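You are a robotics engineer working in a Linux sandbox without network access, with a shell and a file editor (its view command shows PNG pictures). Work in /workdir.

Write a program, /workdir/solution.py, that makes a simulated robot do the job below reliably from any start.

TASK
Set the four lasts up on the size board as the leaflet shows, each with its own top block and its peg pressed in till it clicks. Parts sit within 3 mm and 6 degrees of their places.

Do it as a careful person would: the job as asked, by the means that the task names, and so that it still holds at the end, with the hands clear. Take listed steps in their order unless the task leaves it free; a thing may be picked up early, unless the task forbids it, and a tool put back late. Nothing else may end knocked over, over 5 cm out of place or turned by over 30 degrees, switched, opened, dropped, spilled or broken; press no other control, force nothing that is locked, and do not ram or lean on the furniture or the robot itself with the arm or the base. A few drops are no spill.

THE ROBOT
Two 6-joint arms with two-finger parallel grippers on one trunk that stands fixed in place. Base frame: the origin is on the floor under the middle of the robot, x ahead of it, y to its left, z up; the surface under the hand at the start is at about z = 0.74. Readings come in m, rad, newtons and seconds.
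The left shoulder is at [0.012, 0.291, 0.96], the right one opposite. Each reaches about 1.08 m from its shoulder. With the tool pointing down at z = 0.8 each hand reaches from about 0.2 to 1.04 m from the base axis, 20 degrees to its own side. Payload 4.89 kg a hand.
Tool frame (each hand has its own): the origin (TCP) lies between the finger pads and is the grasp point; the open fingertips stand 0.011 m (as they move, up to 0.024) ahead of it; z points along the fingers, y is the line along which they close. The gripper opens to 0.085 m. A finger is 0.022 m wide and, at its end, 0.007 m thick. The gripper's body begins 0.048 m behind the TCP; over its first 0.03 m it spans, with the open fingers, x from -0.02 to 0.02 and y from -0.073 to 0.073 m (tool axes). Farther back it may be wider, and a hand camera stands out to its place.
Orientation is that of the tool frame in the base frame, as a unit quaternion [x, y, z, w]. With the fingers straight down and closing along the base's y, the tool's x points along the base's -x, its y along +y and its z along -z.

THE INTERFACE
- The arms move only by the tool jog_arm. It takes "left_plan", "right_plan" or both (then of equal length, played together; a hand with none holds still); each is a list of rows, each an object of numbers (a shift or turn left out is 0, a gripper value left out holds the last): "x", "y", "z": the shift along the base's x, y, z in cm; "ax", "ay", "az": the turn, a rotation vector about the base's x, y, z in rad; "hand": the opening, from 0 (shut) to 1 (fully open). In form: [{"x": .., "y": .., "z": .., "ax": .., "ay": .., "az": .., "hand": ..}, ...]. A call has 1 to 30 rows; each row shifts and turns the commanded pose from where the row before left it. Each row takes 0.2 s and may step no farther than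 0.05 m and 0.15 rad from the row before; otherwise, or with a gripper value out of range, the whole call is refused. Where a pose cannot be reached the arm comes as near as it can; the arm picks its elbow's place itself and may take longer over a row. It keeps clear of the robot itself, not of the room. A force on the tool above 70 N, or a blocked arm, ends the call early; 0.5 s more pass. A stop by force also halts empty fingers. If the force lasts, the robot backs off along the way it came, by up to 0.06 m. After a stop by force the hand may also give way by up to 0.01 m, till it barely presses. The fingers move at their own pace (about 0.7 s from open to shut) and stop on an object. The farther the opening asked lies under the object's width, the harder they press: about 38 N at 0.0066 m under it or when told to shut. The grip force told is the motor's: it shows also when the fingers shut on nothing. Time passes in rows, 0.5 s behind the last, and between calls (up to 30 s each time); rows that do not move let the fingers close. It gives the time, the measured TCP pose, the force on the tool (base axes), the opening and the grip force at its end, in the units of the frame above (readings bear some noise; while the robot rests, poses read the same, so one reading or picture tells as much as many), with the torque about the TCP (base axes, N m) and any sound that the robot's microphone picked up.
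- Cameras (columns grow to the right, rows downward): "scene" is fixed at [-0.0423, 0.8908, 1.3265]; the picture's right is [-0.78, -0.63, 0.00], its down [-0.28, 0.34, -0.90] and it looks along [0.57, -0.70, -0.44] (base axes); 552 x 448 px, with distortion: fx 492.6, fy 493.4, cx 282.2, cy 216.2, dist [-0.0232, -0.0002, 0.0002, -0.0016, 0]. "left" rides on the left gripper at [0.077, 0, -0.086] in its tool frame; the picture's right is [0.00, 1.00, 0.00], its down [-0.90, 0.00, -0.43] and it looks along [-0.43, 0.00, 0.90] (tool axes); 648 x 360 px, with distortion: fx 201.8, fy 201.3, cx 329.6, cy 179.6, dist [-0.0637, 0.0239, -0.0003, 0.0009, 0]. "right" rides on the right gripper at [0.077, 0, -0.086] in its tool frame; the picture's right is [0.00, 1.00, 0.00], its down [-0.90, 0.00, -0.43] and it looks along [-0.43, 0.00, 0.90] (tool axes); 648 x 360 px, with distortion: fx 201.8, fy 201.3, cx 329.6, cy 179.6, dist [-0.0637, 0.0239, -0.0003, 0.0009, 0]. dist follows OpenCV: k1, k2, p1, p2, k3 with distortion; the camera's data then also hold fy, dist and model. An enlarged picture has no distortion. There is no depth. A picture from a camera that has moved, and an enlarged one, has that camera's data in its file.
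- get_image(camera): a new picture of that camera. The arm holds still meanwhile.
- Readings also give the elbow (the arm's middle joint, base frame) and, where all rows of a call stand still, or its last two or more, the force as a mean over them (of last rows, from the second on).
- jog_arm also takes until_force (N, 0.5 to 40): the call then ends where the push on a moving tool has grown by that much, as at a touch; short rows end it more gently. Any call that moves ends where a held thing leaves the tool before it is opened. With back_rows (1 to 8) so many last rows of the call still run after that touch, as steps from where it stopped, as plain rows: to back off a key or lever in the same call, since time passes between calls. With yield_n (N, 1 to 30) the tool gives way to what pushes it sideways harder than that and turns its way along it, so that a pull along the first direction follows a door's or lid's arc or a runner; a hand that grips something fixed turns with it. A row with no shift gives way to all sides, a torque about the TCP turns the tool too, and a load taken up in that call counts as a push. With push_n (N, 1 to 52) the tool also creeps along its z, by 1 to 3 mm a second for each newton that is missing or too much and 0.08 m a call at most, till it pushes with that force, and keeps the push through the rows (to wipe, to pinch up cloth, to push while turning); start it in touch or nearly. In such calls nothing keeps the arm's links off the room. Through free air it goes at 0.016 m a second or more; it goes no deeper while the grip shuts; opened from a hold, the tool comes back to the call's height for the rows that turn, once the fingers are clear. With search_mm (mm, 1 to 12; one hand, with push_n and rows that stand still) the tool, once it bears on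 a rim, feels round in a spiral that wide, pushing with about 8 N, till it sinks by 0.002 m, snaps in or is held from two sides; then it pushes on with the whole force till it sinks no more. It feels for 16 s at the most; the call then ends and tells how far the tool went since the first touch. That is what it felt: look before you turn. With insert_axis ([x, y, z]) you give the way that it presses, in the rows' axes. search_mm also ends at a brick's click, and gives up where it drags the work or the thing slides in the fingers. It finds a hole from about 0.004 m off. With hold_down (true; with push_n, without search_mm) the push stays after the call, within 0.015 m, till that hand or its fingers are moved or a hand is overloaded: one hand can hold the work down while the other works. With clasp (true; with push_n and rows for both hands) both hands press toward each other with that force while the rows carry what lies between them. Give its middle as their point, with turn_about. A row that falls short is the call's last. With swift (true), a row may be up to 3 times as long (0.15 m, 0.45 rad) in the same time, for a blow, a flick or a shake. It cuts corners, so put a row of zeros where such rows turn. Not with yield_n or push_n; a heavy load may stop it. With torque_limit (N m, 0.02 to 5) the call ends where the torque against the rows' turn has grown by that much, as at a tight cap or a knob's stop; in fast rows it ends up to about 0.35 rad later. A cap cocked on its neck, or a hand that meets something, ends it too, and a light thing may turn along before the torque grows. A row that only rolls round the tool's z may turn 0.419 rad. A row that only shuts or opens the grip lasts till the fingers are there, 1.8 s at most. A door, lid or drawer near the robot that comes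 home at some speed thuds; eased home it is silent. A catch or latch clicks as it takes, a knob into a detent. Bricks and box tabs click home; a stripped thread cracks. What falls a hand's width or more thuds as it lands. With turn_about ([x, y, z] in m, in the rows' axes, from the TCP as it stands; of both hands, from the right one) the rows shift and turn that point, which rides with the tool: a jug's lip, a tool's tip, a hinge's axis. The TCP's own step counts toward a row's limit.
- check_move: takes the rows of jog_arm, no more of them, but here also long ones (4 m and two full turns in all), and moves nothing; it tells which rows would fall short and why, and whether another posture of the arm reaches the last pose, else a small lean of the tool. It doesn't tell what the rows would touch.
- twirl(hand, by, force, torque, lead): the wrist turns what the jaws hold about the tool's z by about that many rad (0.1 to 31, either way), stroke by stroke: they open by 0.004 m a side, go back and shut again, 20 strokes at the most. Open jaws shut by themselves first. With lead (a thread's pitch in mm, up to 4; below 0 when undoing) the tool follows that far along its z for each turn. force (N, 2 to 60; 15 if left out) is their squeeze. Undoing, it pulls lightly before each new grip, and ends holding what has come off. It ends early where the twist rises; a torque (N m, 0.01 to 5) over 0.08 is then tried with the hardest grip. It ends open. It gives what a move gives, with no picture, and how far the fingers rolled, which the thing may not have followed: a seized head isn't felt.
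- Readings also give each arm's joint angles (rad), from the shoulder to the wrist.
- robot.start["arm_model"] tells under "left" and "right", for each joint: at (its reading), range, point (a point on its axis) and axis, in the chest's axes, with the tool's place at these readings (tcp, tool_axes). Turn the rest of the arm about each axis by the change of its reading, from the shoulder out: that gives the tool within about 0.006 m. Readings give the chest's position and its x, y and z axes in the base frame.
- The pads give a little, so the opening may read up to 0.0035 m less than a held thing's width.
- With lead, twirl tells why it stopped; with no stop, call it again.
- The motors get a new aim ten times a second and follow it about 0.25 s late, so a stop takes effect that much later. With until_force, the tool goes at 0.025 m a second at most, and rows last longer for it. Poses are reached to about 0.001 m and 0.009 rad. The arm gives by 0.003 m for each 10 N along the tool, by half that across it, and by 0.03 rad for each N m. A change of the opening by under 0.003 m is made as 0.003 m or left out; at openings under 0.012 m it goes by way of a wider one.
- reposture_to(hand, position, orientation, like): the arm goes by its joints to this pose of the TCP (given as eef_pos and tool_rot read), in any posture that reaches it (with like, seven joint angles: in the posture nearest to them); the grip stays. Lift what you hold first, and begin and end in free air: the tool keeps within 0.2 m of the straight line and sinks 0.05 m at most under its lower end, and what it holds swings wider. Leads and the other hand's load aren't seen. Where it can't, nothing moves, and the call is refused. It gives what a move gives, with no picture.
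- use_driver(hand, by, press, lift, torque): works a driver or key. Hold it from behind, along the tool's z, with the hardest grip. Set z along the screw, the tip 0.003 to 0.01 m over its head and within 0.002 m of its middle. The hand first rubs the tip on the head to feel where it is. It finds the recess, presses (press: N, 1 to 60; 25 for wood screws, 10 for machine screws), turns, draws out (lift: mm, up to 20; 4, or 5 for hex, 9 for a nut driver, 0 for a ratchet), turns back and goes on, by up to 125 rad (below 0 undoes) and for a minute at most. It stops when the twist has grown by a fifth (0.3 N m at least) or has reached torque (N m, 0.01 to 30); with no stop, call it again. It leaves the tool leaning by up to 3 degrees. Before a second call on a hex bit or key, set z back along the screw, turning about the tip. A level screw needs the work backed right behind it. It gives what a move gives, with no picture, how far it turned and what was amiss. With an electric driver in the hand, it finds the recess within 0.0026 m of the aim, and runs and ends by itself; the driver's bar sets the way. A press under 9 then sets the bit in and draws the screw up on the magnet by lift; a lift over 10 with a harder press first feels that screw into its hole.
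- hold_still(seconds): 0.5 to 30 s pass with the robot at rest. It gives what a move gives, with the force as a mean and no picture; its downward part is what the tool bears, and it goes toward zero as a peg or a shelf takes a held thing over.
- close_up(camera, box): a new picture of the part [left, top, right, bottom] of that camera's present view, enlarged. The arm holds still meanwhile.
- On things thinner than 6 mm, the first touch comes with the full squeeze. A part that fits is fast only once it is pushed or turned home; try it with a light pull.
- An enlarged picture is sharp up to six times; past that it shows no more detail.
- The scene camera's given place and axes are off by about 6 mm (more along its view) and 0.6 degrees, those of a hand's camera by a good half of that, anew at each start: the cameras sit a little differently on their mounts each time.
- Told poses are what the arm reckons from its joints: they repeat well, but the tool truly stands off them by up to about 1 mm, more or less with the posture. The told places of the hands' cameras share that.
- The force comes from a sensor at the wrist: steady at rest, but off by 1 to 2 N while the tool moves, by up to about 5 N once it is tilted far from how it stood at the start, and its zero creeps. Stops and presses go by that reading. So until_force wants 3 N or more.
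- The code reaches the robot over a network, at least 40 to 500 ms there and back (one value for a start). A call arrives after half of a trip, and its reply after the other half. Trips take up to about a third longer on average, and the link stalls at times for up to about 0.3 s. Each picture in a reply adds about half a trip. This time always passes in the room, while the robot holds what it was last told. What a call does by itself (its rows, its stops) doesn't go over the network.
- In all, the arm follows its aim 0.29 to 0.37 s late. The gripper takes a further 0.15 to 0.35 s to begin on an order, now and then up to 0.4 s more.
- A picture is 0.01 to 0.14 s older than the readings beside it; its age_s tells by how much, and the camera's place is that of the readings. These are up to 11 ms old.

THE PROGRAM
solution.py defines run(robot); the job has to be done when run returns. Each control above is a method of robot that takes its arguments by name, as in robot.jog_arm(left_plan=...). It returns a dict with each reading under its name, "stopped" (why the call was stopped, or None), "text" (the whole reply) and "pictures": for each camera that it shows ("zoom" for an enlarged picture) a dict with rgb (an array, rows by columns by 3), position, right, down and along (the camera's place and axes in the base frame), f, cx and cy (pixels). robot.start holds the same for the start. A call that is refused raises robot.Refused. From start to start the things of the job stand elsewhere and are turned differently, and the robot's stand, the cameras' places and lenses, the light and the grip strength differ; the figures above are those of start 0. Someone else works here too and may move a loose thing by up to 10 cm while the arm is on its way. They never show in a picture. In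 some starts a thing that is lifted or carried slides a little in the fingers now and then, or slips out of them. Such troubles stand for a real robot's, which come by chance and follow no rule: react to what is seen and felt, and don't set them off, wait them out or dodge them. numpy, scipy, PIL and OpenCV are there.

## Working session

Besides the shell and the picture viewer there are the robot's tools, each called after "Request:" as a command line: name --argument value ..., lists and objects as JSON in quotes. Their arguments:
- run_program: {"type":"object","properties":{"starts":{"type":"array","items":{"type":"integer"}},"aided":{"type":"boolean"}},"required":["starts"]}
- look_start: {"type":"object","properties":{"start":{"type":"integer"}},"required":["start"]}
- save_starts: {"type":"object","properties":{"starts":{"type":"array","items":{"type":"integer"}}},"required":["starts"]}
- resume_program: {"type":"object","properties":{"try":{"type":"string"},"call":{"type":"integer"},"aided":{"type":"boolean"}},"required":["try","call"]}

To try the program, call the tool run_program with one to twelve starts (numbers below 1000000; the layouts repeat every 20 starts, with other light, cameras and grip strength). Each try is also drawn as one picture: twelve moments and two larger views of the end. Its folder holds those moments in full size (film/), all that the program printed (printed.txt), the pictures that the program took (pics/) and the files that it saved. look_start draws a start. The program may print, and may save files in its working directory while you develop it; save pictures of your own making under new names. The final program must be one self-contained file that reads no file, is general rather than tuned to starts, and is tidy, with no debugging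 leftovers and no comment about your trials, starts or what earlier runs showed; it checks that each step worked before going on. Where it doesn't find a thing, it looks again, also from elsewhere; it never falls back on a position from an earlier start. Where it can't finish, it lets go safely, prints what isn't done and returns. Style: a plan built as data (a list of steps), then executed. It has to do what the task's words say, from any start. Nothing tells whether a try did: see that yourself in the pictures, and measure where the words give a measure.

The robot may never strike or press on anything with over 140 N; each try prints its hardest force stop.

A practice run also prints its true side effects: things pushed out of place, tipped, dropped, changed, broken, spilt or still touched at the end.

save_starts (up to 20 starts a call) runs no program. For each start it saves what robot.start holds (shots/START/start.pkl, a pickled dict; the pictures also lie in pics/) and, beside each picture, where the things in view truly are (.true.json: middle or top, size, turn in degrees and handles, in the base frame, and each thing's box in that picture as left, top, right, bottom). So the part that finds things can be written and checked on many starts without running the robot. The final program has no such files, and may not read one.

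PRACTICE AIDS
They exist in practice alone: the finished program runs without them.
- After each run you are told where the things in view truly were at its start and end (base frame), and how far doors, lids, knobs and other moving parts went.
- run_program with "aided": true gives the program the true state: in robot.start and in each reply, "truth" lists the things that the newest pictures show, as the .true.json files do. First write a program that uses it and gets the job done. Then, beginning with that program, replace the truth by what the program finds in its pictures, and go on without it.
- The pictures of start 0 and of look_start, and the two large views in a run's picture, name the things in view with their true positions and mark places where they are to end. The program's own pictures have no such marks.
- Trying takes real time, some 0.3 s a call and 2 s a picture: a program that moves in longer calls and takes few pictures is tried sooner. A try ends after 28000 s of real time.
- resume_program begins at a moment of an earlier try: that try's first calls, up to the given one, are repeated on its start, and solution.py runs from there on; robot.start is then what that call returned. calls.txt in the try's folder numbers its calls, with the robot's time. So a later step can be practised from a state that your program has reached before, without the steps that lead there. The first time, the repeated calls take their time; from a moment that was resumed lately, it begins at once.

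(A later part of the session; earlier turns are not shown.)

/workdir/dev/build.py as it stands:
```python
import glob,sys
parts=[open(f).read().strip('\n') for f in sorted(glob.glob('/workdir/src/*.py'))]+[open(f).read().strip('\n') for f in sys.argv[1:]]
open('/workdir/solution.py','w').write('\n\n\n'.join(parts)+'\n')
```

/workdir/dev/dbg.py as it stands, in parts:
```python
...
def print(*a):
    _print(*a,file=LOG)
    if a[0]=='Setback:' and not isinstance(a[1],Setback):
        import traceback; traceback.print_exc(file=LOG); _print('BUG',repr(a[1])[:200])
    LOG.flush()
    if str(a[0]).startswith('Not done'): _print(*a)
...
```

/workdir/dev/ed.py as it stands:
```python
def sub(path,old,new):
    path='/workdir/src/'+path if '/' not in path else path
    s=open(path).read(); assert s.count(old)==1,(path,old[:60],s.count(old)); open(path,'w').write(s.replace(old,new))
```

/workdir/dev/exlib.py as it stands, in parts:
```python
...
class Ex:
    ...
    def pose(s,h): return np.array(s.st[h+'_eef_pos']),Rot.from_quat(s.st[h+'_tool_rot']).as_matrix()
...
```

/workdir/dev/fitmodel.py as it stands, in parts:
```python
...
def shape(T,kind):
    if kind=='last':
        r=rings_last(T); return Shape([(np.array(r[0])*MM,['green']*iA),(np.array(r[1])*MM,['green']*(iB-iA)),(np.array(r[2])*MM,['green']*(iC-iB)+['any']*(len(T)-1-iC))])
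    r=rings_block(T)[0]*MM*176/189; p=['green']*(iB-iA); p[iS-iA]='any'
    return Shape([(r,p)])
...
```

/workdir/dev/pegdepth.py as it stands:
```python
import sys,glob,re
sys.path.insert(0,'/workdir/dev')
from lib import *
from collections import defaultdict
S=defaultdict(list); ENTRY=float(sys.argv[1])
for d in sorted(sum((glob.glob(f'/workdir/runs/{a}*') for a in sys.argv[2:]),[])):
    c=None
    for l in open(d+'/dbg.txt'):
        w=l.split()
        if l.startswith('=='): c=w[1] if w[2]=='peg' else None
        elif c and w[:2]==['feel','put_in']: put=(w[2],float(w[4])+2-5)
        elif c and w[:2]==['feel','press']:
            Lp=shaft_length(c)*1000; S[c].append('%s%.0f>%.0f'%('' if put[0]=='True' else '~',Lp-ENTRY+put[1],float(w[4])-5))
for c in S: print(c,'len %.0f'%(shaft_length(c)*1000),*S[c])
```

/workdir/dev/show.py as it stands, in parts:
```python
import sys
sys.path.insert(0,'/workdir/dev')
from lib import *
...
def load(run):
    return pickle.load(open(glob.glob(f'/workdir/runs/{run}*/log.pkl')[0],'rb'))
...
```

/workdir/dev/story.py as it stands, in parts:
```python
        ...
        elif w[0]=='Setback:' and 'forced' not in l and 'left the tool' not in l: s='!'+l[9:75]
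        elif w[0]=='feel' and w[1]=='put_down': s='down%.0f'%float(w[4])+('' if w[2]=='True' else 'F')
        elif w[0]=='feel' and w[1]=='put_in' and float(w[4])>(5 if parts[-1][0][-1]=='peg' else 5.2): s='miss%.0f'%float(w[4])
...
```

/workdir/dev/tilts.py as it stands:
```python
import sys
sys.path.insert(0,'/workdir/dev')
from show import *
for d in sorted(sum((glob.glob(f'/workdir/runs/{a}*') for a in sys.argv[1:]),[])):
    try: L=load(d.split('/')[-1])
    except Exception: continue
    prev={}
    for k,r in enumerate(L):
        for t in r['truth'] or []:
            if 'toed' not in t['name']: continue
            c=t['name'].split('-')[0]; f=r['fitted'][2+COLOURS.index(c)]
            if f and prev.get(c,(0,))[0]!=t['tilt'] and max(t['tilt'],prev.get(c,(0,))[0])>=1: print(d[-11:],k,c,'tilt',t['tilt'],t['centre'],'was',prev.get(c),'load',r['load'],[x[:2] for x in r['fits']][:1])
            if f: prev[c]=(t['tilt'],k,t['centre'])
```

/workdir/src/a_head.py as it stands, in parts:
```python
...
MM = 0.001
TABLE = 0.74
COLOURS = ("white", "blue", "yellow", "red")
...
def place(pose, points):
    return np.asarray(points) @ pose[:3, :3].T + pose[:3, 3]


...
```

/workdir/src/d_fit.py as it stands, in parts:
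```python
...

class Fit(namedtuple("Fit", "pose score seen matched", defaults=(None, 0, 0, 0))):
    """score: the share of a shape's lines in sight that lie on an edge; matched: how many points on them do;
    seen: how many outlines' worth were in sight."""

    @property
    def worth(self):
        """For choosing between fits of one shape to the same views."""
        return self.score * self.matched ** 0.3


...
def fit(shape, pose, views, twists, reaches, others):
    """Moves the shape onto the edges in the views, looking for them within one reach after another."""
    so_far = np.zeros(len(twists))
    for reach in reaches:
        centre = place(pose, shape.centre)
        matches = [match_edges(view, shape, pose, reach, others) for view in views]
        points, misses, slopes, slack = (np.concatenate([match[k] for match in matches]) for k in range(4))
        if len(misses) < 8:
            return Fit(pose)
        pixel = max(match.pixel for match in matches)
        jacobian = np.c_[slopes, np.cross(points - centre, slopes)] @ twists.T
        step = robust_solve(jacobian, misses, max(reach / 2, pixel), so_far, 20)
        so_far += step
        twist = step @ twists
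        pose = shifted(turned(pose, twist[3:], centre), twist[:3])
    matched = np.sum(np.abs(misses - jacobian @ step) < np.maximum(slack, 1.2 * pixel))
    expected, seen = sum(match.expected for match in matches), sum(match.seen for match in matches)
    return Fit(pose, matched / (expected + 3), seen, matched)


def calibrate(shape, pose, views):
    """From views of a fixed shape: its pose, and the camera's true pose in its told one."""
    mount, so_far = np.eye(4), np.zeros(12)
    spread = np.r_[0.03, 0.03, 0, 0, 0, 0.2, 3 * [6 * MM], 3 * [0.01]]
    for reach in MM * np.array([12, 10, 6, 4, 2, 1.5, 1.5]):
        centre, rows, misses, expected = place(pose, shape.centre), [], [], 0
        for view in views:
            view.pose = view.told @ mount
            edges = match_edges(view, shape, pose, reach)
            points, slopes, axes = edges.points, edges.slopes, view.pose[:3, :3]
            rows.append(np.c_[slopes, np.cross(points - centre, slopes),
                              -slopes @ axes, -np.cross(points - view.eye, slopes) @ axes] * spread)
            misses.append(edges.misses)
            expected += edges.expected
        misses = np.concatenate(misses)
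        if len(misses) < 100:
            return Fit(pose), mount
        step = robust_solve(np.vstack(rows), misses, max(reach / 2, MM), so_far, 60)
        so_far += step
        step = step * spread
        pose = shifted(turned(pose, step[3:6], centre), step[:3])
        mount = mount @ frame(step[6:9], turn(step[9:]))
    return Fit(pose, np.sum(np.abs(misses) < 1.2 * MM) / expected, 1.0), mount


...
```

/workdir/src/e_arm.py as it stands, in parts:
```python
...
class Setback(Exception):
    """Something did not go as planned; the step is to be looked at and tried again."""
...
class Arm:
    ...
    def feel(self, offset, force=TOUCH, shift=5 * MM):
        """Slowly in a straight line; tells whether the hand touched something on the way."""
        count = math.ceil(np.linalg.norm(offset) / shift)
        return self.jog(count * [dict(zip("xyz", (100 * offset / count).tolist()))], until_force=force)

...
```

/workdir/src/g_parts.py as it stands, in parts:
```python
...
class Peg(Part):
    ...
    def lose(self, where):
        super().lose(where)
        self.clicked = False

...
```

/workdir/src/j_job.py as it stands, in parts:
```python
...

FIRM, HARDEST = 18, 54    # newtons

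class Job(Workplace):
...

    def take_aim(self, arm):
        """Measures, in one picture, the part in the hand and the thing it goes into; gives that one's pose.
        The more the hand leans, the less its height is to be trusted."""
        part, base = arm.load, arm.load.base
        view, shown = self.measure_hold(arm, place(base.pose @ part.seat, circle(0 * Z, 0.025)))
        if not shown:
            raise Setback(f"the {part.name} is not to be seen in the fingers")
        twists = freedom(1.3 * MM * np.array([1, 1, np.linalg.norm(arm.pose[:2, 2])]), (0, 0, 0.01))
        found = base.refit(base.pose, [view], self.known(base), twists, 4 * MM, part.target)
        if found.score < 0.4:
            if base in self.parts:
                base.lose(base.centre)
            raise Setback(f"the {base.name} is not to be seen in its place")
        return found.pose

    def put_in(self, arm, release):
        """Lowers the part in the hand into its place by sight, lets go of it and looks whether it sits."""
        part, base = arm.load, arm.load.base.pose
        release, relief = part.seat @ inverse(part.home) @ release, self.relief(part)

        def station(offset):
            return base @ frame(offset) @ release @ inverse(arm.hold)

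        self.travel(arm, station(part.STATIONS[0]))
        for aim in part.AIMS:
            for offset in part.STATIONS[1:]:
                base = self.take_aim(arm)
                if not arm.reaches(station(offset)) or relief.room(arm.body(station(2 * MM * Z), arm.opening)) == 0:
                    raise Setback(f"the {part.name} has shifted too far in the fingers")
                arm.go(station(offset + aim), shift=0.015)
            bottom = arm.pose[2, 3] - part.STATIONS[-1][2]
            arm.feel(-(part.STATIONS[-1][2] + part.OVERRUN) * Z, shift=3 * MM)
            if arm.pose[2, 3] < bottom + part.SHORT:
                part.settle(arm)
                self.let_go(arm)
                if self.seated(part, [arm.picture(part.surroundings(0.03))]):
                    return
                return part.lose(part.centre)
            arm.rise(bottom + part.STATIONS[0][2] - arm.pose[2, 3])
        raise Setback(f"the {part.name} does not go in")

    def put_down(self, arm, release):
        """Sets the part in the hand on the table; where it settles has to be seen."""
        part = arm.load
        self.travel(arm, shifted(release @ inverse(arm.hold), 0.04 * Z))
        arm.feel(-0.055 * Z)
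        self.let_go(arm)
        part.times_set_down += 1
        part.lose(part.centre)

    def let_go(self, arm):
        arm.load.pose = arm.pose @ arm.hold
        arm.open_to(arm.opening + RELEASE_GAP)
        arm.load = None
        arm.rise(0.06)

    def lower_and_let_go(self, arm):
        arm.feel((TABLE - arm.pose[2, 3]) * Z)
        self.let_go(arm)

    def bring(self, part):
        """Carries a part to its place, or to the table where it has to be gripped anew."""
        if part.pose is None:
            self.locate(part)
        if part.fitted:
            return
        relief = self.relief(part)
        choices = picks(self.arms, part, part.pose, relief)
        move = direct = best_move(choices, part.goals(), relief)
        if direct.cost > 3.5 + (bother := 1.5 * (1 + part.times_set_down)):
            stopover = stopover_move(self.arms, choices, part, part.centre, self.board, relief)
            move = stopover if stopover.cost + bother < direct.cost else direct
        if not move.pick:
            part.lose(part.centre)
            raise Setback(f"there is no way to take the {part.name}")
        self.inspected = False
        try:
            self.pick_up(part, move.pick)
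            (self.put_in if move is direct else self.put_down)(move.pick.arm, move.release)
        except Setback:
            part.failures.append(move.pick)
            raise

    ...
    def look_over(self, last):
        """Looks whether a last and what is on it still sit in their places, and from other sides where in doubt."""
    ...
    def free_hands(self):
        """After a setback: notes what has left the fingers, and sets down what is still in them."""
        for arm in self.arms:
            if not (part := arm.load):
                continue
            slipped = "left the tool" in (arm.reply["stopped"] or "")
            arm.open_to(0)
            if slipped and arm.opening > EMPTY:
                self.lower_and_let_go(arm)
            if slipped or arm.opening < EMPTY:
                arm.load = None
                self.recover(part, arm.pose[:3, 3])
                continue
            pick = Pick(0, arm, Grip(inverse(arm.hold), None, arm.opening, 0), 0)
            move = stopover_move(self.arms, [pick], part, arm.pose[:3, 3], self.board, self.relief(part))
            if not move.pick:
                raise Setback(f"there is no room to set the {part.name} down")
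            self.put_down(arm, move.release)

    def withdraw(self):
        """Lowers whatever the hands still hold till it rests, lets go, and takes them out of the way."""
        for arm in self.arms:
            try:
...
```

```bash
cd /workdir; python3 dev/story.py 027 | cut -c1-420; python3 dev/tilts.py 027 | cut -c1-160; python3 dev/pegdepth.py 20 027; for d in runs/027_*; do echo -n "${d#runs/}: "; awk '/feel press/{printf " | "} /push/{printf "%s/%s ",$2,$3} /SOUND heard: snap/{printf "SNAP "}' $d/dbg.txt | sed -E 's/\| ([0-9.\/-]+ ){0,}([0-9.\/-]+ SNAP)/| \2/g'; echo; done
```

```text
##### 027_start85
yellow peg: [r c1.5 t0 h w16 @265] down54 #69(0.71 -0.27 0.748 up -1 0.1 0.1) #71(0.71 -0.27 0.748 up -1 0.1 0.1) [r c0.7 t39 h w16 @288]
##### 027_start86
white last: [l c5.5 t0 t w28 @36] slid#18(2.8 -0.1 3.1 -0.3 -18 2.2) slid#19(1.5 -0.1 2.2 -0.2 -11.1 0.2) slid#20(1 0 1.5 -0.1 -6.9 -0.1)
red last: [r c0.0 t0 t w46 @105] SLIP #34(0.41 0.10 0.757 up 0 0 1) #36(0.41 0.10 0.757 up 0 0 1) [l c1.2 t0 h w46 @129]
white peg: [l c0.0 t0 h w16 @229] SLIP #65(0.44 -0.07 0.748 up -1 0.1 0.1) #67(0.44 -0.07 0.748 up -1 0.1 0.1) [r c0.9 t40 h w16 @251]
red peg: [l c9.5 t6 t w15 @342] down14 #86(0.77 0.29 0.748 up -1 -0.1 0.1) #88(0.77 0.29 0.748 up -1 -0.1 0.1) [l c0.7 t39 h w16 @368]
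##### 027_start87
yellow last: [l c0.7 t0 h w50 @91] !the yellow last is not where it was #33(0.52 0.23 0.759 up 0 0 1) #35(0.52 0.23 0.759 up 0 0 1) [r c1.0 t0 t w50 @104] SLIP #39(0.56 0.06 0.772 up 0 0.1 1) #41(0.56 0.06 0.773 up 0 0.1 1) [r c3.3 t4 t w24 @133]
yellow block: [r c0.5 t0 h w33 @217] SLIP #66(0.42 -0.03 0.755 up 0 0 1) #68(0.42 -0.03 0.755 up 0 0 1) [l c1.6 t0 t w33 @247]
white peg: [l c0.0 t0 h w16 @283] SLIP #83(0.44 -0.08 0.75 up -0.9 -0.3 0.2) #85(0.44 -0.08 0.748 up -1 0.1 0.1) [r c8.5 t0 h w6 @308] down14 unseated#91(white peg 0.46 -0.9 4.1 -3.6 -0.2 -0.2 0) #91(0.37 -0.06 0.748 up -1 0.1 0.1) #93(0.36 -0.06 0.748 up -1 0.1 0.1) [r c0.9 t40 h w16 @331]
yellow peg: [r c1.2 t39 h w16 @393] SLIP #107(0.54 -0.26 0.748 up -1 0.1 0.1) #109(0.54 -0.26 0.748 up -1 0.1 0.1) [r c1.6 t39 h w16 @417]
##### 027_start88
red last: [r c1.0 t0 t w46 @102] SLIP #34(0.62 0.13 0.771 up 0 0 1) #36(0.62 0.12 0.771 up 0 0 1) [l c2.8 t0 h w22 @128]
white block: [r c1.3 t0 h w38 @149] slid#46(-2.2 -0.4 5.8 0 0.9 -1.7) miss10 slid#48(-2.3 0.6 4.3 0.7 2.7 2)
blue block: [l c1.0 t0 t w35 @176] !the blue block is not where it was #52(0.82 0.28 0.756 up 0 0 1) #54(0.82 0.28 0.756 up 0 0 1) [l c0.9 t0 t w35 @191]
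red block: [l c7.9 t9 h w30 @231] SLIP #67(0.83 0.03 0.753 up 0 0 1) #69(0.83 0.03 0.753 up 0 0 1) [l c7.6 t0 h w30 @251]
red peg: [l c0.7 t39 h w16 @363] SLIP #93(0.56 0.40 0.748 up -1 -0.1 0.1) #95(0.56 0.40 0.748 up -1 -0.1 0.1) [l c1.6 t39 h w16 @386]
##### 027_start89
white last: [l c0.2 t0 t w58 @36] SLIP #19(0.74 -0.11 0.774 up 0 -0.1 1) #21(0.74 -0.11 0.774 up 0 -0.1 1) [r c2.2 t5 h w58 @60]
white block: [r c3.9 t9 h w38 @149] SLIP #45(0.88 -0.18 0.757 up 0 0 1) #47(0.88 -0.18 0.757 up 0 0 1) [r c2.2 t0 h w38 @172]
blue block: [l c0.9 t0 h w35 @190] !the blue block is not where it was #56(0.91 0.56 0.756 up 0 0 1) #58(0.91 0.56 0.756 up 0 0 1) [l c1.9 t0 h w35 @205]
##### 027_start93
white block: [r c0.5 t0 h w38 @125] SLIP #39(0.78 -0.21 0.757 up 0 0 1) #41(0.78 -0.21 0.757 up 0 0 1) [r c1.4 t0 t w38 @149]
blue block: [r c3.3 t14 h w57 @168] down15 #51(0.71 -0.21 0.756 up 0 0 1) #53(0.71 -0.21 0.756 up 0 0 1) [r c0.0 t0 t w35 @192]
yellow block: [r c1.3 t14 t w33 @213] down33 #62(0.71 -0.21 0.755 up 0 0 1) #64(0.71 -0.21 0.755 up 0 0 1) [r c0.6 t0 t w33 @237]
red block: [l c0.0 t0 t w30 @258] down16 #73(0.81 0.39 0.753 up 0 0 1) #75(0.81 0.39 0.753 up 0 0 1) [l c1.1 t0 h w30 @283]
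yellow peg: [r c0.9 t19 h w16 @365] !the yellow block is not to be seen in its place down14 #100(0.46 0.04 0.748 up -1 0.1 0.1) #102(0.46 0.04 0.748 up -1 0.1 0.1) [l c0.9 t39 h w16 @404]
##### 027_start95
blue last: [r c2.1 t14 h w54 @60] !the blue last is not where it was #23(0.81 -0.24 0.76 up 0 0 1) #25(0.81 -0.24 0.76 up 0 0 1) [r c2.3 t14 h w54 @76]
##### 027_start99
white last: [l c0.6 t14 t w58 @36] slid#19(4.4 -0.5 1.5 -0.3 2.2 1.4)
red last: [r c0.7 t0 h w46 @104] slid#34(-5.6 -0.8 4 -2.6 -2.2 -1.3)
blue block: [l c0.0 t0 t w35 @144] miss16 slid#46(1.2 0 -0.8 -0.3 -8.6 -0.1)
white peg: [l c0.2 t14 t w16 @208] SLIP #61(0.64 0.26 0.748 up -1 0.1 0.1) #63(0.64 0.26 0.748 up -1 0.1 0.1) [l c1.3 t39 h w16 @237]
red peg: [l c0.0 t0 t w16 @330] down15 #84(0.77 0.24 0.748 up -1 -0.1 0.1) #86(0.77 0.24 0.748 up -1 -0.1 0.1) [l c0.7 t39 h w16 @355]
white len 54 ~29>33 ~29>32 ~28>31 ~28>33 ~29>32 ~29>32 ~28>32 ~28>9
blue len 51 ~25>29 ~25>30 ~25>30 ~25>31 ~26>31 ~25>24 ~25>30 ~26>30
yellow len 48 ~23>11 ~23>18 ~23>29 ~23>12 ~23>24 ~22>29 ~23>28 ~23>30
red len 45 ~19>27 ~19>27 ~19>28 ~19>28 ~19>27 ~19>27 ~20>26 ~20>27
027_start85:  | 867.3/12 SNAP 864.9/20  | 863.5/11 SNAP 858.7/14  | 860.9/16 SNAP 854.6/16  | 852.5/13 SNAP 849.3/19 
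027_start86:  | 866.7/14 SNAP 864.0/21  | 866.3/15 SNAP 860.0/15  | 855.5/16 SNAP 853.6/26  | 853.0/14 SNAP 848.8/19 
027_start87:  | 866.5/14 SNAP 864.5/24  | 863.4/10 SNAP 859.0/13 858.9/17  | 861.5/17 SNAP 854.8/17  | 853.8/17 SNAP 848.9/20 
027_start88:  | 869.6/14 SNAP 866.1/16  | 866.9/12 SNAP 859.6/12 859.2/14  | 860.1/11 SNAP 854.0/12 854.0/14  | 852.3/11 SNAP 849.7/17 
027_start89:  | 872.3/10 SNAP 866.0/11 864.5/12 864.5/15  | 863.9/17 SNAP 859.7/19  | 858.3/17 SNAP 854.9/20  | 853.2/13 SNAP 849.3/16 
027_start93:  | 866.5/11 SNAP 864.0/19  | 864.7/10 SNAP 859.4/12 859.3/16  | 861.2/16 SNAP 854.8/16  | 854.0/15 SNAP 848.7/17 
027_start95:  | 871.6/12 SNAP 866.0/12 864.4/13 864.4/16  | 860.8/15 SNAP 858.5/22  | 858.3/13 SNAP 853.3/13 853.3/15  | 851.7/14 SNAP 848.8/19 
027_start99:  | 868.7/13 SNAP 864.2/16  | 866.1/14 SNAP 860.4/14  | 857.1/19 SNAP 854.8/25  | 853.6/14 SNAP 848.8/17 
```

```bash
cd /workdir && grep -B3 -A1 "put_down True left 5" runs/027_start85/dbg.txt | cut -c1-110; grep -B3 -A1 "put_down True left 3" runs/027_start93/dbg.txt | cut -c1-110; grep -B5 "is not to be seen in its place" runs/027_start93/dbg.txt | cut -c1-110
python3 - <<'E'
import sys
sys.path.insert(0,'dev')
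from ed import sub
sub('src/j_job.py','FIRM, HARDEST = 18, 54','FIRM, HARDEST = 28, 54')
sub('src/d_fit.py','''class Fit(namedtuple("Fit", "pose score seen matched", defaults=(None, 0, 0, 0))):
    """score: the share of a shape's lines in sight that lie on an edge; matched: how many points on them do;
    seen: how many outlines' worth were in sight."""

''','''class Fit(namedtuple("Fit", "pose matched expected seen", defaults=(None, 0, 0, 0))):
    """matched: how many points on a shape's lines lie on an edge; expected: how many should;
    seen: how many outlines' worth were in sight."""

    @property
    def score(self):
        return self.matched / (self.expected + 3)

''')
sub('src/d_fit.py','''        if len(misses) < 8:
            return Fit(pose)
''','''        expected, seen = sum(match.expected for match in matches), sum(match.seen for match in matches)
        if len(misses) < 8:
            return Fit(pose, 0, expected, seen)
''')
sub('src/d_fit.py','''    matched = np.sum(np.abs(misses - jacobian @ step) < np.maximum(slack, 1.2 * pixel))
    expected, seen = sum(match.expected for match in matches), sum(match.seen for match in matches)
    return Fit(pose, matched / (expected + 3), seen, matched)''','''    return Fit(pose, np.sum(np.abs(misses - jacobian @ step) < np.maximum(slack, 1.2 * pixel)), expected, seen)''')
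sub('src/d_fit.py','Fit(pose, np.sum(np.abs(misses) < 1.2 * MM) / expected, 1.0), mount','Fit(pose, np.sum(np.abs(misses) < 1.2 * MM), expected), mount')
sub('src/j_job.py','''    def take_aim(self, arm):
        """Measures, in one picture, the part in the hand and the thing it goes into; gives that one's pose.
        The more the hand leans, the less its height is to be trusted."""
''','''    def take_aim(self, arm, believed):
        """Measures, in one picture, the part in the hand and the thing it goes into. Gives that one's pose,
        or the believed one where it is hidden. The more the hand leans, the less sure is its height."""
''')
sub('src/j_job.py','''        if found.score < 0.4:
            if base in self.parts:
                base.lose(base.centre)
            raise Setback(f"the {base.name} is not to be seen in its place")
        return found.pose
''','''        if found.score < 0.4 and found.expected > 16:
            raise Setback(f"the {base.name} is not to be seen in its place")
        return believed if found.score < 0.4 else found.pose
''')
sub('src/j_job.py','base = self.take_aim(arm)','base = self.take_aim(arm, base)')
sub('src/j_job.py','''        arm.feel(-0.055 * Z)
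        self.let_go(arm)
''','''        self.lower_and_let_go(arm)
''')
sub('src/j_job.py','''    def lower_and_let_go(self, arm):
        arm.feel((TABLE - arm.pose[2, 3]) * Z)
        self.let_go(arm)
''','''    def lower_and_let_go(self, arm):
        """Lowers the load till it rests. A touch well above the table may be a mere jolt, and is tried again."""
        for _ in range(3):
            if (height := place(arm.pose @ arm.hold, arm.load.shape.points)[:, 2].min() - TABLE) > 6 * MM:
                arm.feel(-(height + 0.015) * Z)
        self.let_go(arm)
''')
sub('src/j_job.py','''        if part.fitted:
            return
        relief''','''        if part.fitted or not part.base.fitted:
            return
        relief''')
sub('src/j_job.py','''            self.put_down(arm, move.release)

    def withdraw''','''            self.put_down(arm, move.release)
            if (last := self.lasts[COLOURS.index(part.colour)]).fitted:
                self.look_over(last)

    def withdraw''')
sub('src/j_job.py','''"""After a setback: notes what has left the fingers, and sets down what is still in them."""''','''"""After a setback: notes what has left the fingers; sets down what is still in them, and looks at
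        what that was to go into."""''')
sub('dev/story.py',"elif w[0]=='feel' and w[1]=='put_down'","elif w[0]=='feel' and w[1] in('put_down','lower_and_let_go')")
E
grep -n "Fit(" src/*.py | cut -c1-130; awk 'length>120{print FILENAME": "FNR}' src/*.py
```

```text
== yellow peg right cost 1.5 tilt 0 cam h w 16 [ 0.71 -0.14  0.75] t 501.0 call 265
  #67 confirm peg 0.95 1.00 -0.6 -0.4 0 0 0 0.7
  #68 hold 0.88/0.88 0.5 -0.2 0.4 -0.1 -0.3 0.9 open 16.0 
  feel put_down True left 53.9 [ 0.2 -0.5 -0.9]
  find yellow peg True [69, 70] ([0.711, -0.268, 0.748], 'up', array([-0.99,  0.13,  0.11]))
== yellow top block right cost 1.3 tilt 14 cam t w 33 [ 0.95 -0.24  0.76] t 463.8 call 213
  #60 confirm block 0.99 1.00 0.1 -0.2 0 0 0 -0.3
  #61 hold 0.98/0.98 0.5 0.3 -0.2 -0.3 -0.5 -0.1 open 31.3 
  feel put_down True left 32.7 [ 0.9 -0.3  1.6]
  find yellow top block True [62, 63] ([0.712, -0.209, 0.755], 'up', array([0., 0., 1.]))
  #93 hold 0.96/0.96 -0.2 0.3 0.2 -0.1 -0.2 0.3 open 16.1 
  #94 hold 0.84/0.84 0.6 -0.2 0.2 0 0.2 -0.1 open 16.1 
  #94 take_aim block 0.91 1.00 -0.8 0.1 -0.4 0 0 0
  #95 hold 0.82/0.82 0.3 0.1 -0.1 0 0.2 -0.1 open 16.1 
  #95 take_aim block 0.00 0.00 0 0 0 0 0 0
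Setback: the yellow top block is not to be seen in its place
src/d_fit.py:6:class Fit(namedtuple("Fit", "pose matched expected seen", defaults=(None, 0, 0, 0))):
src/d_fit.py:89:            return Fit(pose, 0, expected, seen)
src/d_fit.py:96:    return Fit(pose, np.sum(np.abs(misses - jacobian @ step) < np.maximum(slack, 1.2 * pixel)), expected, seen)
src/d_fit.py:115:            return Fit(pose), mount
src/d_fit.py:121:    return Fit(pose, np.sum(np.abs(misses) < 1.2 * MM), expected), mount
src/f_things.py:58:            return Fit(pose)
src/f_things.py:74:        tried, best = [], Fit()
src/i_scene.py:130:        found = Fit()
```

```bash
cd /workdir && python3 dev/build.py dev/dbg.py && rm -rf /tmp/src_c && cp -r src /tmp/src_c
```

```text
(no output)
```

Request:
run_program --starts '[100,101,102,103,104,105,106,107,108,109]' --aided true

```text
start 100: the program ran to its end; ended at 812 s after 351 calls; force stops 0; side effects: none; picture: runs/028_start100/film.png
truly, at the start (base frame, m): red-toed last middle [0.497, -0.225, 0.77], turned -43.0 degrees; red-striped top block middle [0.782, 0.526, 0.758], turned 90.0 degrees; yellow-toed last middle [0.701, 0.302, 0.773], turned -17.0 degrees; yellow-striped top block middle [0.744, -0.307, 0.759], turned 172.0 degrees; blue-toed last middle [0.86, -0.414, 0.775], turned 65.0 degrees; blue-striped top block middle [0.669, 0.58, 0.761], turned -154.0 degrees; white-toed last middle [0.481, 0.445, 0.778], turned -14.0 degrees; white-striped top block middle [0.703, -0.2, 0.762], turned 105.0 degrees; locking peg middle [0.753, 0.442, 0.746], turned -85.0 degrees; locking peg middle [0.543, -0.376, 0.746], turned 119.0 degrees; locking peg middle [0.639, -0.393, 0.778], turned -90.0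 degrees; locking peg middle [0.695, 0.473, 0.78], turned -90.0 degrees; last leaflet middle [0.925, 0.026, 0.873], turned -92.0 degrees
truly, at the end (base frame, m): red-toed last middle [0.625, 0.171, 0.78], turned 0.0 degrees; red-striped top block middle [0.62, 0.173, 0.792], turned 0.0 degrees; yellow-toed last middle [0.631, 0.087, 0.783], turned 0.0 degrees; yellow-striped top block middle [0.626, 0.088, 0.796], turned 0.0 degrees; blue-toed last middle [0.638, -0.002, 0.785], turned 0.0 degrees; blue-striped top block middle [0.631, 0.0, 0.8], turned 0.0 degrees; white-toed last middle [0.645, -0.092, 0.788], turned 0.0 degrees; white-striped top block middle [0.638, -0.09, 0.803], turned 0.0 degrees; locking peg middle [0.606, 0.173, 0.795], turned -162.0 degrees; locking peg middle [0.611, 0.089, 0.799], turned -104.0 degrees; locking peg middle [0.615, 0.0, 0.802], turned 33.0 degrees; locking peg middle [0.621, -0.09, 0.806], turned 147.0 degrees

start 101: the program ran to its end; ended at 821 s after 377 calls; force stops 0; side effects: none; picture: runs/028_start101/film.png
truly, at the start (base frame, m): red-toed last middle [0.354, -0.42, 0.77], turned -116.0 degrees; red-striped top block middle [0.435, 0.447, 0.758], turned 10.0 degrees; yellow-toed last middle [0.617, 0.174, 0.773], turned 16.0 degrees; yellow-striped top block middle [0.825, -0.467, 0.759], turned 116.0 degrees; blue-toed last middle [0.523, -0.296, 0.775], turned -5.0 degrees; blue-striped top block middle [0.745, 0.418, 0.761], turned 58.0 degrees; white-toed last middle [0.404, 0.238, 0.778], turned -148.0 degrees; white-striped top block middle [0.724, -0.403, 0.762], turned -156.0 degrees; locking peg middle [0.843, 0.326, 0.746], turned -96.0 degrees; locking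 peg middle [0.622, -0.398, 0.746], turned -48.0 degrees; locking peg middle [0.589, -0.493, 0.778], turned -90.0 degrees; locking peg middle [0.645, 0.373, 0.78], turned -90.0 degrees; last leaflet middle [0.837, -0.07, 0.873], turned -87.0 degrees
truly, at the end (base frame, m): red-toed last middle [0.575, 0.071, 0.78], turned 0.0 degrees; red-striped top block middle [0.57, 0.073, 0.792], turned -1.0 degrees; yellow-toed last middle [0.581, -0.013, 0.783], turned -1.0 degrees; yellow-striped top block middle [0.575, -0.012, 0.796], turned -1.0 degrees; blue-toed last middle [0.587, -0.101, 0.785], turned 0.0 degrees; blue-striped top block middle [0.581, -0.1, 0.8], turned 1.0 degrees; white-toed last middle [0.594, -0.191, 0.788], turned 1.0 degrees; white-striped top block middle [0.588, -0.189, 0.803], turned 1.0 degrees; locking peg middle [0.556, 0.074, 0.795], turned -159.0 degrees; locking peg middle [0.561, -0.011, 0.799], turned -178.0 degrees; locking peg middle [0.565, -0.099, 0.802], turned 10.0 degrees; locking peg middle [0.571, -0.189, 0.806], turned -179.0 degrees

start 102: the program ran to its end; ended at 726 s after 379 calls; force stops 0; side effects: none; picture: runs/028_start102/film.png
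truly, at the start (base frame, m): red-toed last middle [0.674, -0.278, 0.77], turned -6.0 degrees; red-striped top block middle [0.88, 0.381, 0.758], turned 3.0 degrees; yellow-toed last middle [0.475, 0.281, 0.773], turned 8.0 degrees; yellow-striped top block middle [0.694, -0.18, 0.759], turned 17.0 degrees; blue-toed last middle [0.48, -0.183, 0.775], turned 11.0 degrees; blue-striped top block middle [0.846, 0.29, 0.761], turned 95.0 degrees; white-toed last middle [0.564, 0.389, 0.778], turned 8.0 degrees; white-striped top block middle [0.729, -0.389, 0.762], turned 160.0 degrees; locking peg middle [0.71, 0.499, 0.746], turned 9.0 degrees; locking peg middle [0.559, -0.451, 0.746], turned 48.0 degrees; locking peg middle [0.589, -0.393, 0.778], turned -90.0 degrees; locking peg middle [0.645, 0.473, 0.78], turned -90.0 degrees; last leaflet middle [0.855, -0.002, 0.873], turned -89.0 degrees
truly, at the end (base frame, m): red-toed last middle [0.576, 0.171, 0.78], turned 0.0 degrees; red-striped top block middle [0.57, 0.173, 0.792], turned 0.0 degrees; yellow-toed last middle [0.582, 0.087, 0.783], turned 0.0 degrees; yellow-striped top block middle [0.576, 0.087, 0.796], turned 0.0 degrees; blue-toed last middle [0.587, -0.002, 0.785], turned 0.0 degrees; blue-striped top block middle [0.581, 0.0, 0.8], turned 1.0 degrees; white-toed last middle [0.594, -0.091, 0.788], turned 0.0 degrees; white-striped top block middle [0.588, -0.089, 0.803], turned 0.0 degrees; locking peg middle [0.557, 0.173, 0.795], turned 175.0 degrees; locking peg middle [0.562, 0.089, 0.798], turned -99.0 degrees; locking peg middle [0.565, 0.0, 0.802], turned -52.0 degrees; locking peg middle [0.571, -0.089, 0.806], turned 64.0 degrees

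start 103: the program ran to its end; ended at 844 s after 395 calls; force stops 0; side effects: none; picture: runs/028_start103/film.png
truly, at the start (base frame, m): red-toed last middle [0.802, -0.274, 0.77], turned 136.0 degrees; red-striped top block middle [0.787, 0.414, 0.758], turned 44.0 degrees; yellow-toed last middle [0.506, 0.339, 0.773], turned 2.0 degrees; yellow-striped top block middle [0.646, -0.431, 0.759], turned -150.0 degrees; blue-toed last middle [0.492, -0.224, 0.775], turned -167.0 degrees; blue-striped top block middle [0.611, 0.618, 0.761], turned 85.0 degrees; white-toed last middle [0.605, 0.431, 0.778], turned -2.0 degrees; white-striped top block middle [0.666, -0.24, 0.762], turned -5.0 degrees; locking peg middle [0.504, 0.521, 0.746], turned 163.0 degrees; locking peg middle [0.524, -0.378, 0.746], turned 162.0 degrees; locking peg middle [0.589, -0.343, 0.778], turned -90.0 degrees; locking peg middle [0.645, 0.523, 0.78], turned -90.0 degrees; last leaflet middle [0.872, 0.073, 0.873], turned -90.0 degrees
truly, at the end (base frame, m): red-toed last middle [0.574, 0.222, 0.78], turned 0.0 degrees; red-striped top block middle [0.569, 0.224, 0.792], turned 0.0 degrees; yellow-toed last middle [0.582, 0.137, 0.783], turned 0.0 degrees; yellow-striped top block middle [0.576, 0.138, 0.796], turned 1.0 degrees; blue-toed last middle [0.588, 0.049, 0.785], turned 0.0 degrees; blue-striped top block middle [0.581, 0.05, 0.8], turned 0.0 degrees; white-toed last middle [0.595, -0.042, 0.788], turned 0.0 degrees; white-striped top block middle [0.589, -0.041, 0.803], turned 0.0 degrees; locking peg middle [0.556, 0.224, 0.795], turned -161.0 degrees; locking peg middle [0.561, 0.139, 0.799], turned -77.0 degrees; locking peg middle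 [0.566, 0.051, 0.802], turned -134.0 degrees; locking peg middle [0.572, -0.04, 0.806], turned 74.0 degrees

start 104: the program ran to its end; ended at 833 s after 403 calls; force stops 0; side effects: none; picture: runs/028_start104/film.png
truly, at the start (base frame, m): red-toed last middle [0.506, -0.231, 0.77], turned -12.0 degrees; red-striped top block middle [0.707, 0.633, 0.758], turned 80.0 degrees; yellow-toed last middle [0.485, 0.326, 0.773], turned 177.0 degrees; yellow-striped top block middle [0.727, -0.373, 0.759], turned -46.0 degrees; blue-toed last middle [0.606, -0.126, 0.775], turned -179.0 degrees; blue-striped top block middle [0.708, 0.346, 0.761], turned -127.0 degrees; white-toed last middle [0.69, 0.449, 0.778], turned 2.0 degrees; white-striped top block middle [0.546, -0.449, 0.762], turned 21.0 degrees; locking peg middle [0.54, 0.466, 0.746], turned 70.0 degrees; locking peg middle [0.763, -0.189, 0.746], turned 75.0 degrees; locking peg middle [0.589, -0.343, 0.778], turned -90.0 degrees; locking peg middle [0.645, 0.523, 0.78], turned -90.0 degrees; last leaflet middle [0.876, 0.101, 0.873], turned -90.0 degrees
truly, at the end (base frame, m): red-toed last middle [0.575, 0.221, 0.78], turned 0.0 degrees; red-striped top block middle [0.569, 0.223, 0.792], turned 0.0 degrees; yellow-toed last middle [0.581, 0.136, 0.783], turned 0.0 degrees; yellow-striped top block middle [0.575, 0.137, 0.796], turned -1.0 degrees; blue-toed last middle [0.587, 0.049, 0.785], turned 0.0 degrees; blue-striped top block middle [0.581, 0.049, 0.8], turned 0.0 degrees; white-toed last middle [0.594, -0.042, 0.788], turned 0.0 degrees; white-striped top block middle [0.587, -0.04, 0.803], turned 0.0 degrees; locking peg middle [0.556, 0.223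, 0.795], turned -115.0 degrees; locking peg middle [0.561, 0.138, 0.799], turned -120.0 degrees; locking peg middle [0.565, 0.05, 0.802], turned 177.0 degrees; locking peg middle [0.57, -0.04, 0.806], turned 145.0 degrees

start 105: the program ran to its end; ended at 737 s after 370 calls; force stops 0; side effects: none; picture: runs/028_start105/film.png
truly, at the start (base frame, m): red-toed last middle [0.43, -0.347, 0.77], turned -92.0 degrees; red-striped top block middle [0.616, 0.572, 0.758], turned -84.0 degrees; yellow-toed last middle [0.531, 0.327, 0.773], turned -1.0 degrees; yellow-striped top block middle [0.726, -0.395, 0.759], turned -76.0 degrees; blue-toed last middle [0.556, -0.203, 0.775], turned -6.0 degrees; blue-striped top block middle [0.744, 0.348, 0.761], turned 44.0 degrees; white-toed last middle [0.468, 0.487, 0.778], turned 119.0 degrees; white-striped top block middle [0.555, -0.484, 0.762], turned -48.0 degrees; locking peg middle [0.656, 0.317, 0.746], turned -145.0 degrees; locking peg middle [0.695, -0.145, 0.746], turned -168.0 degrees; locking peg middle [0.589, -0.393, 0.778], turned -90.0 degrees; locking peg middle [0.645, 0.473, 0.78], turned -90.0 degrees; last leaflet middle [0.869, 0.053, 0.873], turned -93.0 degrees
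truly, at the end (base frame, m): red-toed last middle [0.577, 0.171, 0.78], turned 0.0 degrees; red-striped top block middle [0.572, 0.173, 0.792], turned 0.0 degrees; yellow-toed last middle [0.581, 0.086, 0.783], turned 0.0 degrees; yellow-striped top block middle [0.576, 0.088, 0.796], turned 0.0 degrees; blue-toed last middle [0.588, -0.002, 0.785], turned 1.0 degrees; blue-striped top block middle [0.582, 0.0, 0.8], turned 1.0 degrees; white-toed last middle [0.595, -0.092, 0.788], turned 0.0 degrees; white-striped top block middle [0.588, -0.09, 0.803], turned 0.0 degrees; locking peg middle [0.559, 0.173, 0.795], turned 170.0 degrees; locking peg middle [0.561, 0.089, 0.799], turned -95.0 degrees; locking peg middle [0.566, 0.0, 0.802], turned 150.0 degrees; locking peg middle [0.571, -0.09, 0.806], turned -140.0 degrees

start 106: the program ran to its end; ended at 1046 s after 458 calls; force stops 0; side effects: none; picture: runs/028_start106/film.png
truly, at the start (base frame, m): red-toed last middle [0.515, -0.441, 0.77], turned 84.0 degrees; red-striped top block middle [0.824, 0.227, 0.758], turned -102.0 degrees; yellow-toed last middle [0.591, 0.227, 0.773], turned 5.0 degrees; yellow-striped top block middle [0.749, -0.401, 0.759], turned -111.0 degrees; blue-toed last middle [0.582, -0.263, 0.775], turned -172.0 degrees; blue-striped top block middle [0.876, 0.328, 0.761], turned -40.0 degrees; white-toed last middle [0.584, 0.389, 0.778], turned 130.0 degrees; white-striped top block middle [0.73, -0.301, 0.762], turned 100.0 degrees; locking peg middle [0.766, 0.118, 0.746], turned 7.0 degrees; locking peg middle [0.619, -0.373, 0.746], turned -102.0 degrees; locking peg middle [0.639, -0.443, 0.778], turned -90.0 degrees; locking peg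 middle [0.695, 0.423, 0.78], turned -90.0 degrees; last leaflet middle [0.904, -0.06, 0.873], turned -87.0 degrees
truly, at the end (base frame, m): red-toed last middle [0.624, 0.122, 0.78], turned 0.0 degrees; red-striped top block middle [0.619, 0.123, 0.792], turned 0.0 degrees; yellow-toed last middle [0.632, 0.037, 0.783], turned 0.0 degrees; yellow-striped top block middle [0.626, 0.038, 0.796], turned 0.0 degrees; blue-toed last middle [0.638, -0.051, 0.785], turned 0.0 degrees; blue-striped top block middle [0.631, -0.049, 0.8], turned 0.0 degrees; white-toed last middle [0.644, -0.142, 0.788], turned 0.0 degrees; white-striped top block middle [0.637, -0.14, 0.803], turned -1.0 degrees; locking peg middle [0.606, 0.124, 0.795], turned 130.0 degrees; locking peg middle [0.612, 0.039, 0.799], turned -97.0 degrees; locking peg middle [0.616, -0.049, 0.802], turned 89.0 degrees; locking peg middle [0.62, -0.14, 0.806], turned 121.0 degrees

start 107: the program ran to its end; ended at 875 s after 379 calls; force stops 0; side effects: none; picture: runs/028_start107/film.png
truly, at the start (base frame, m): red-toed last middle [0.647, -0.305, 0.77], turned 4.0 degrees; red-striped top block middle [0.89, 0.298, 0.758], turned -85.0 degrees; yellow-toed last middle [0.479, 0.231, 0.773], turned 5.0 degrees; yellow-striped top block middle [0.718, -0.385, 0.759], turned -11.0 degrees; blue-toed last middle [0.465, -0.258, 0.775], turned -4.0 degrees; blue-striped top block middle [0.802, 0.437, 0.761], turned -106.0 degrees; white-toed last middle [0.592, 0.336, 0.778], turned -8.0 degrees; white-striped top block middle [0.807, -0.303, 0.762], turned -161.0 degrees; locking peg middle [0.806, 0.278, 0.746], turned 64.0 degrees; locking peg middle [0.545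, -0.392, 0.746], turned -58.0 degrees; locking peg middle [0.589, -0.443, 0.778], turned -90.0 degrees; locking peg middle [0.645, 0.423, 0.78], turned -90.0 degrees; last leaflet middle [0.844, -0.008, 0.873], turned -90.0 degrees
truly, at the end (base frame, m): red-toed last middle [0.577, 0.122, 0.78], turned -1.0 degrees; red-striped top block middle [0.572, 0.123, 0.792], turned 0.0 degrees; yellow-toed last middle [0.582, 0.037, 0.783], turned 0.0 degrees; yellow-striped top block middle [0.576, 0.039, 0.796], turned 0.0 degrees; blue-toed last middle [0.588, -0.052, 0.785], turned 1.0 degrees; blue-striped top block middle [0.581, -0.051, 0.8], turned 1.0 degrees; white-toed last middle [0.594, -0.141, 0.788], turned 0.0 degrees; white-striped top block middle [0.587, -0.14, 0.803], turned 0.0 degrees; locking peg middle [0.558, 0.124, 0.795], turned 36.0 degrees; locking peg middle [0.562, 0.039, 0.799], turned -157.0 degrees; locking peg middle [0.566, -0.05, 0.802], turned -9.0 degrees; locking peg middle [0.57, -0.139, 0.806], turned -169.0 degrees

start 108: the program ran to its end; ended at 730 s after 367 calls; force stops 0; side effects: none; picture: runs/028_start108/film.png
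truly, at the start (base frame, m): red-toed last middle [0.685, -0.354, 0.77], turned 159.0 degrees; red-striped top block middle [0.829, 0.033, 0.758], turned -43.0 degrees; yellow-toed last middle [0.697, 0.251, 0.773], turned -6.0 degrees; yellow-striped top block middle [0.937, -0.435, 0.759], turned -158.0 degrees; blue-toed last middle [0.683, -0.246, 0.775], turned 0.0 degrees; blue-striped top block middle [0.837, 0.197, 0.761], turned -96.0 degrees; white-toed last middle [0.905, 0.361, 0.778], turned -102.0 degrees; white-striped top block middle [0.919, -0.296, 0.762], turned 141.0 degrees; locking peg middle [0.565, 0.398, 0.746], turned 13.0 degrees; locking peg middle [0.855, -0.417, 0.746], turned -9.0 degrees; locking peg middle [0.689, -0.443, 0.778], turned -90.0 degrees; locking peg middle [0.745, 0.423, 0.78], turned -90.0 degrees
truly, at the end (base frame, m): red-toed last middle [0.675, 0.122, 0.78], turned 1.0 degrees; red-striped top block middle [0.67, 0.123, 0.792], turned 1.0 degrees; yellow-toed last middle [0.682, 0.037, 0.783], turned 1.0 degrees; yellow-striped top block middle [0.676, 0.038, 0.796], turned 0.0 degrees; blue-toed last middle [0.688, -0.052, 0.785], turned 0.0 degrees; blue-striped top block middle [0.682, -0.05, 0.8], turned 0.0 degrees; white-toed last middle [0.694, -0.142, 0.788], turned 1.0 degrees; white-striped top block middle [0.687, -0.14, 0.803], turned 1.0 degrees; locking peg middle [0.657, 0.123, 0.795], turned -171.0 degrees; locking peg middle [0.661, 0.039, 0.799], turned -118.0 degrees; locking peg middle [0.666, -0.05, 0.802], turned 124.0 degrees; locking peg middle [0.67, -0.14, 0.806], turned -168.0 degrees

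start 109: the program ran to its end; ended at 881 s after 361 calls; force stops 0; side effects: none; picture: runs/028_start109/film.png
truly, at the start (base frame, m): red-toed last middle [0.717, -0.308, 0.77], turned 0.0 degrees; red-striped top block middle [0.659, 0.568, 0.758], turned -58.0 degrees; yellow-toed last middle [0.744, 0.295, 0.773], turned 168.0 degrees; yellow-striped top block middle [0.713, -0.462, 0.759], turned -146.0 degrees; blue-toed last middle [0.686, -0.211, 0.775], turned 6.0 degrees; blue-striped top block middle [0.917, 0.492, 0.761], turned 39.0 degrees; white-toed last middle [0.671, 0.426, 0.778], turned -17.0 degrees; white-striped top block middle [0.954, -0.194, 0.762], turned -72.0 degrees; locking peg middle [0.833, 0.468, 0.746], turned -72.0 degrees; locking peg middle [0.599, -0.311, 0.746], turned -121.0 degrees; locking peg middle [0.739, -0.393, 0.778], turned -90.0 degrees; locking peg middle [0.795, 0.473, 0.78], turned -90.0 degrees
truly, at the end (base frame, m): red-toed last middle [0.725, 0.172, 0.78], turned -1.0 degrees; red-striped top block middle [0.719, 0.173, 0.792], turned -1.0 degrees; yellow-toed last middle [0.732, 0.086, 0.783], turned 0.0 degrees; yellow-striped top block middle [0.726, 0.087, 0.796], turned 1.0 degrees; blue-toed last middle [0.738, 0.0, 0.785], turned 0.0 degrees; blue-striped top block middle [0.732, 0.001, 0.8], turned 0.0 degrees; white-toed last middle [0.745, -0.092, 0.788], turned 0.0 degrees; white-striped top block middle [0.738, -0.09, 0.803], turned 0.0 degrees; locking peg middle [0.706, 0.174, 0.795], turned -163.0 degrees; locking peg middle [0.711, 0.088, 0.799], turned -101.0 degrees; locking peg middle [0.716, 0.001, 0.802], turned 154.0 degrees; locking peg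 middle [0.722, -0.09, 0.806], turned 79.0 degrees
```

```bash
cd /workdir && python3 dev/story.py 028 | cut -c1-300; cat > dev/trail.py <<'E'
import sys
sys.path.insert(0,'/workdir/dev')
from show import *
L=load(sys.argv[1]); c=sys.argv[2]; prev=None
for k,r in enumerate(L):
    for t in r['truth'] or []:
        if t['name'].startswith(c+'-toed') and r['fitted'][2+COLOURS.index(c)] and (t['centre'],t['tilt'],t['yaw'])!=prev:
            prev=(t['centre'],t['tilt'],t['yaw']); print(k,*prev,r['load'],[x[:2] for x in r['fits']][:1],'believed',r['poses'][2+COLOURS.index(c)][:2,3].round(4))
E
for s in 105 107; do python3 dev/trail.py 028_start$s red; awk '/^== red last/{p=1} /^== white top/{exit} p' runs/028_start$s/dbg.txt | grep -E "^==|feel|seated" | cut -c1-100| tail -5;  grep "seated red last" runs/028_start$s/dbg.txt | tail -1; done
```

```text
##### 028_start100
##### 028_start101
red peg: [l c0.0 t0 h w16 @307] down15 #74(0.71 0.24 0.748 up -1 -0.1 0.1) #76(0.71 0.24 0.748 up -1 -0.1 0.1) [l c0.7 t39 h w16 @331]
##### 028_start102
red peg: [l c1.5 t0 t w16 @308] down14 #76(0.71 0.34 0.748 up -1 -0.1 0.1) #78(0.71 0.34 0.748 up -1 -0.1 0.1) [l c0.7 t39 h w16 @334]
##### 028_start103
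red block: [l c1.7 t0 h w30 @185] !the red block is not where it was #53(0.70 0.39 0.753 up 0 0 1) #55(0.70 0.39 0.753 up 0 0 1) [l c2.6 t0 h w30 @202]
white peg: [l c0.0 t0 h w16 @220] SLIP #64(0.38 0.07 0.748 up -1 0.1 0.1) #66(0.38 0.07 0.748 up -1 0.1 0.1) [r c1.1 t40 h w16 @252]
##### 028_start104
blue last: [r c3.8 t0 t w26 @58] slid#24(1.7 -0.1 2 -0.1 -13.4 0.4)
blue peg: [r c0.0 t0 h w16 @243] SLIP #64(0.48 -0.15 0.748 up -1 0.1 0.1) #66(0.48 -0.15 0.748 up -1 0.1 0.1) [l c1.6 t20 t w16 @267]
red peg: [l c1.4 t39 h w16 @332] SLIP #81(0.55 0.44 0.748 up -1 -0.1 0.1) #83(0.55 0.44 0.748 up -1 -0.1 0.1) [l c1.6 t39 h w16 @357]
##### 028_start105
yellow peg: [r c3.0 t0 h w16 @267] down14 #69(0.71 -0.26 0.748 up -1 0.1 0.1) #71(0.71 -0.26 0.748 up -1 0.1 0.1) [r c0.7 t40 h w16 @290]
##### 028_start106
white last: [l c5.5 t0 t w28 @36] slid#19(1.9 -0.1 1.2 0.2 -12.5 -0.1) slid#20(1.1 0.1 0.8 0.1 -6.2 0)
blue last: [r c0.4 t14 t w54 @58] slid#24(7.1 -0.2 1.6 0.2 3.2 1.3)
white block: [r c0.5 t0 h w38 @126] SLIP #39(0.67 -0.26 0.757 up 0 0 1) #41(0.67 -0.26 0.757 up 0 0 1) [r c1.4 t0 h w38 @149]
blue block: [l c0.0 t0 t w35 @168] SLIP #51(0.46 0.24 0.756 up 0 0 1) #53(0.46 0.24 0.756 up 0 0 1) [l c0.9 t0 t w35 @190] slid#57(3.9 -0.3 5.4 -1.1 -0.2 1.4) !the blue block has shifted too far in the fingers down16 #59(0.41 0.04 0.756 up 0 0 1) #61(0.41 0.04 0.756 up 0 0 1) [r c2.3 t14 h w35 @224]
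red peg: [l c9.5 t6 t w15 @384] down14 #95(0.77 0.29 0.748 up -1 -0.1 0.1) #97(0.77 0.29 0.748 up -1 -0.1 0.1) [l c0.7 t39 h w16 @410]
##### 028_start107
white last: [l c0.7 t0 h w58 @36] slid#19(-4.4 -1.4 1.8 0.8 -2.1 2.3) unseated#21(white last 0.84 1.7 0.4 -1.7 -0.1 -0.1 0.2)
yellow peg: [r c1.2 t39 h w16 @276] SLIP #73(0.54 -0.31 0.748 up -1 0.1 0.1) #75(0.54 -0.31 0.748 up -1 0.1 0.1) [r c1.6 t40 h w16 @299]
##### 028_start108
white last: [l c0.4 t0 t w58 @36] !the white last is not where it was #18(1.00 0.39 0.762 up 0 0 1) #20(1.00 0.39 0.762 up 0 0 1) [l c9.0 t14 h w55 @51]
##### 028_start109
blue block: [l c0.9 t0 h w35 @146] miss17 slid#46(-2.6 0 4.7 0.4 -8.1 -1.7)
37 [0.575, 0.172, 0.78] 0 0.0 None [('confirm', 'white top block')] believed [0.5768 0.1703]
83 [0.577, 0.171, 0.78] 0 0.0 None [('seated', 'white last')] believed [0.5768 0.1703]
== red last right cost 0.0 tilt 0 cam t w 46 [ 0.43 -0.34  0.76] t 212.5 call 102
  feel put_in True left 2.5 [ 0.  -1.6 -0.5]
  feel back True left 7.0 [ 1.7 -0.4 -1.1]
  feel back False left 0.7 [-0.4 -0.3 -1.5]
  #36 seated red last True base 0.86 own 0.88 0.7 -0.2 -0.5 0.1 -0.2 -0.2
  #86 seated red last True base 0.97 own 0.82 1.7 -0.7 0.2 0.2 0.3 -0.3
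41 [0.576, 0.122, 0.78] 0 0.0 None [('confirm', 'white top block')] believed [0.575  0.1222]
60 [0.575, 0.122, 0.78] 0 0.0 None [('seated', 'red top block')] believed [0.575  0.1222]
87 [0.577, 0.122, 0.78] 0 -1.0 None [('seated', 'white last')] believed [0.575  0.1222]
== red last right cost 0.7 tilt 0 cam h w 46 [ 0.64 -0.3   0.76] t 258.8 call 109
  feel put_in True left 3.7 [ 0.3  0.8 -0.8]
  feel back True left 6.6 [ 0.9  0.4 -2.1]
  feel back False left 0.7 [ 0.8  1.3 -2.1]
  #40 seated red last True base 0.79 own 0.88 0.7 -0.5 -0.8 -0.2 0.1 -0.3
  #90 seated red last True base 0.96 own 0.88 1.4 0.2 -0.2 -0.4 0.2 -0.6
```

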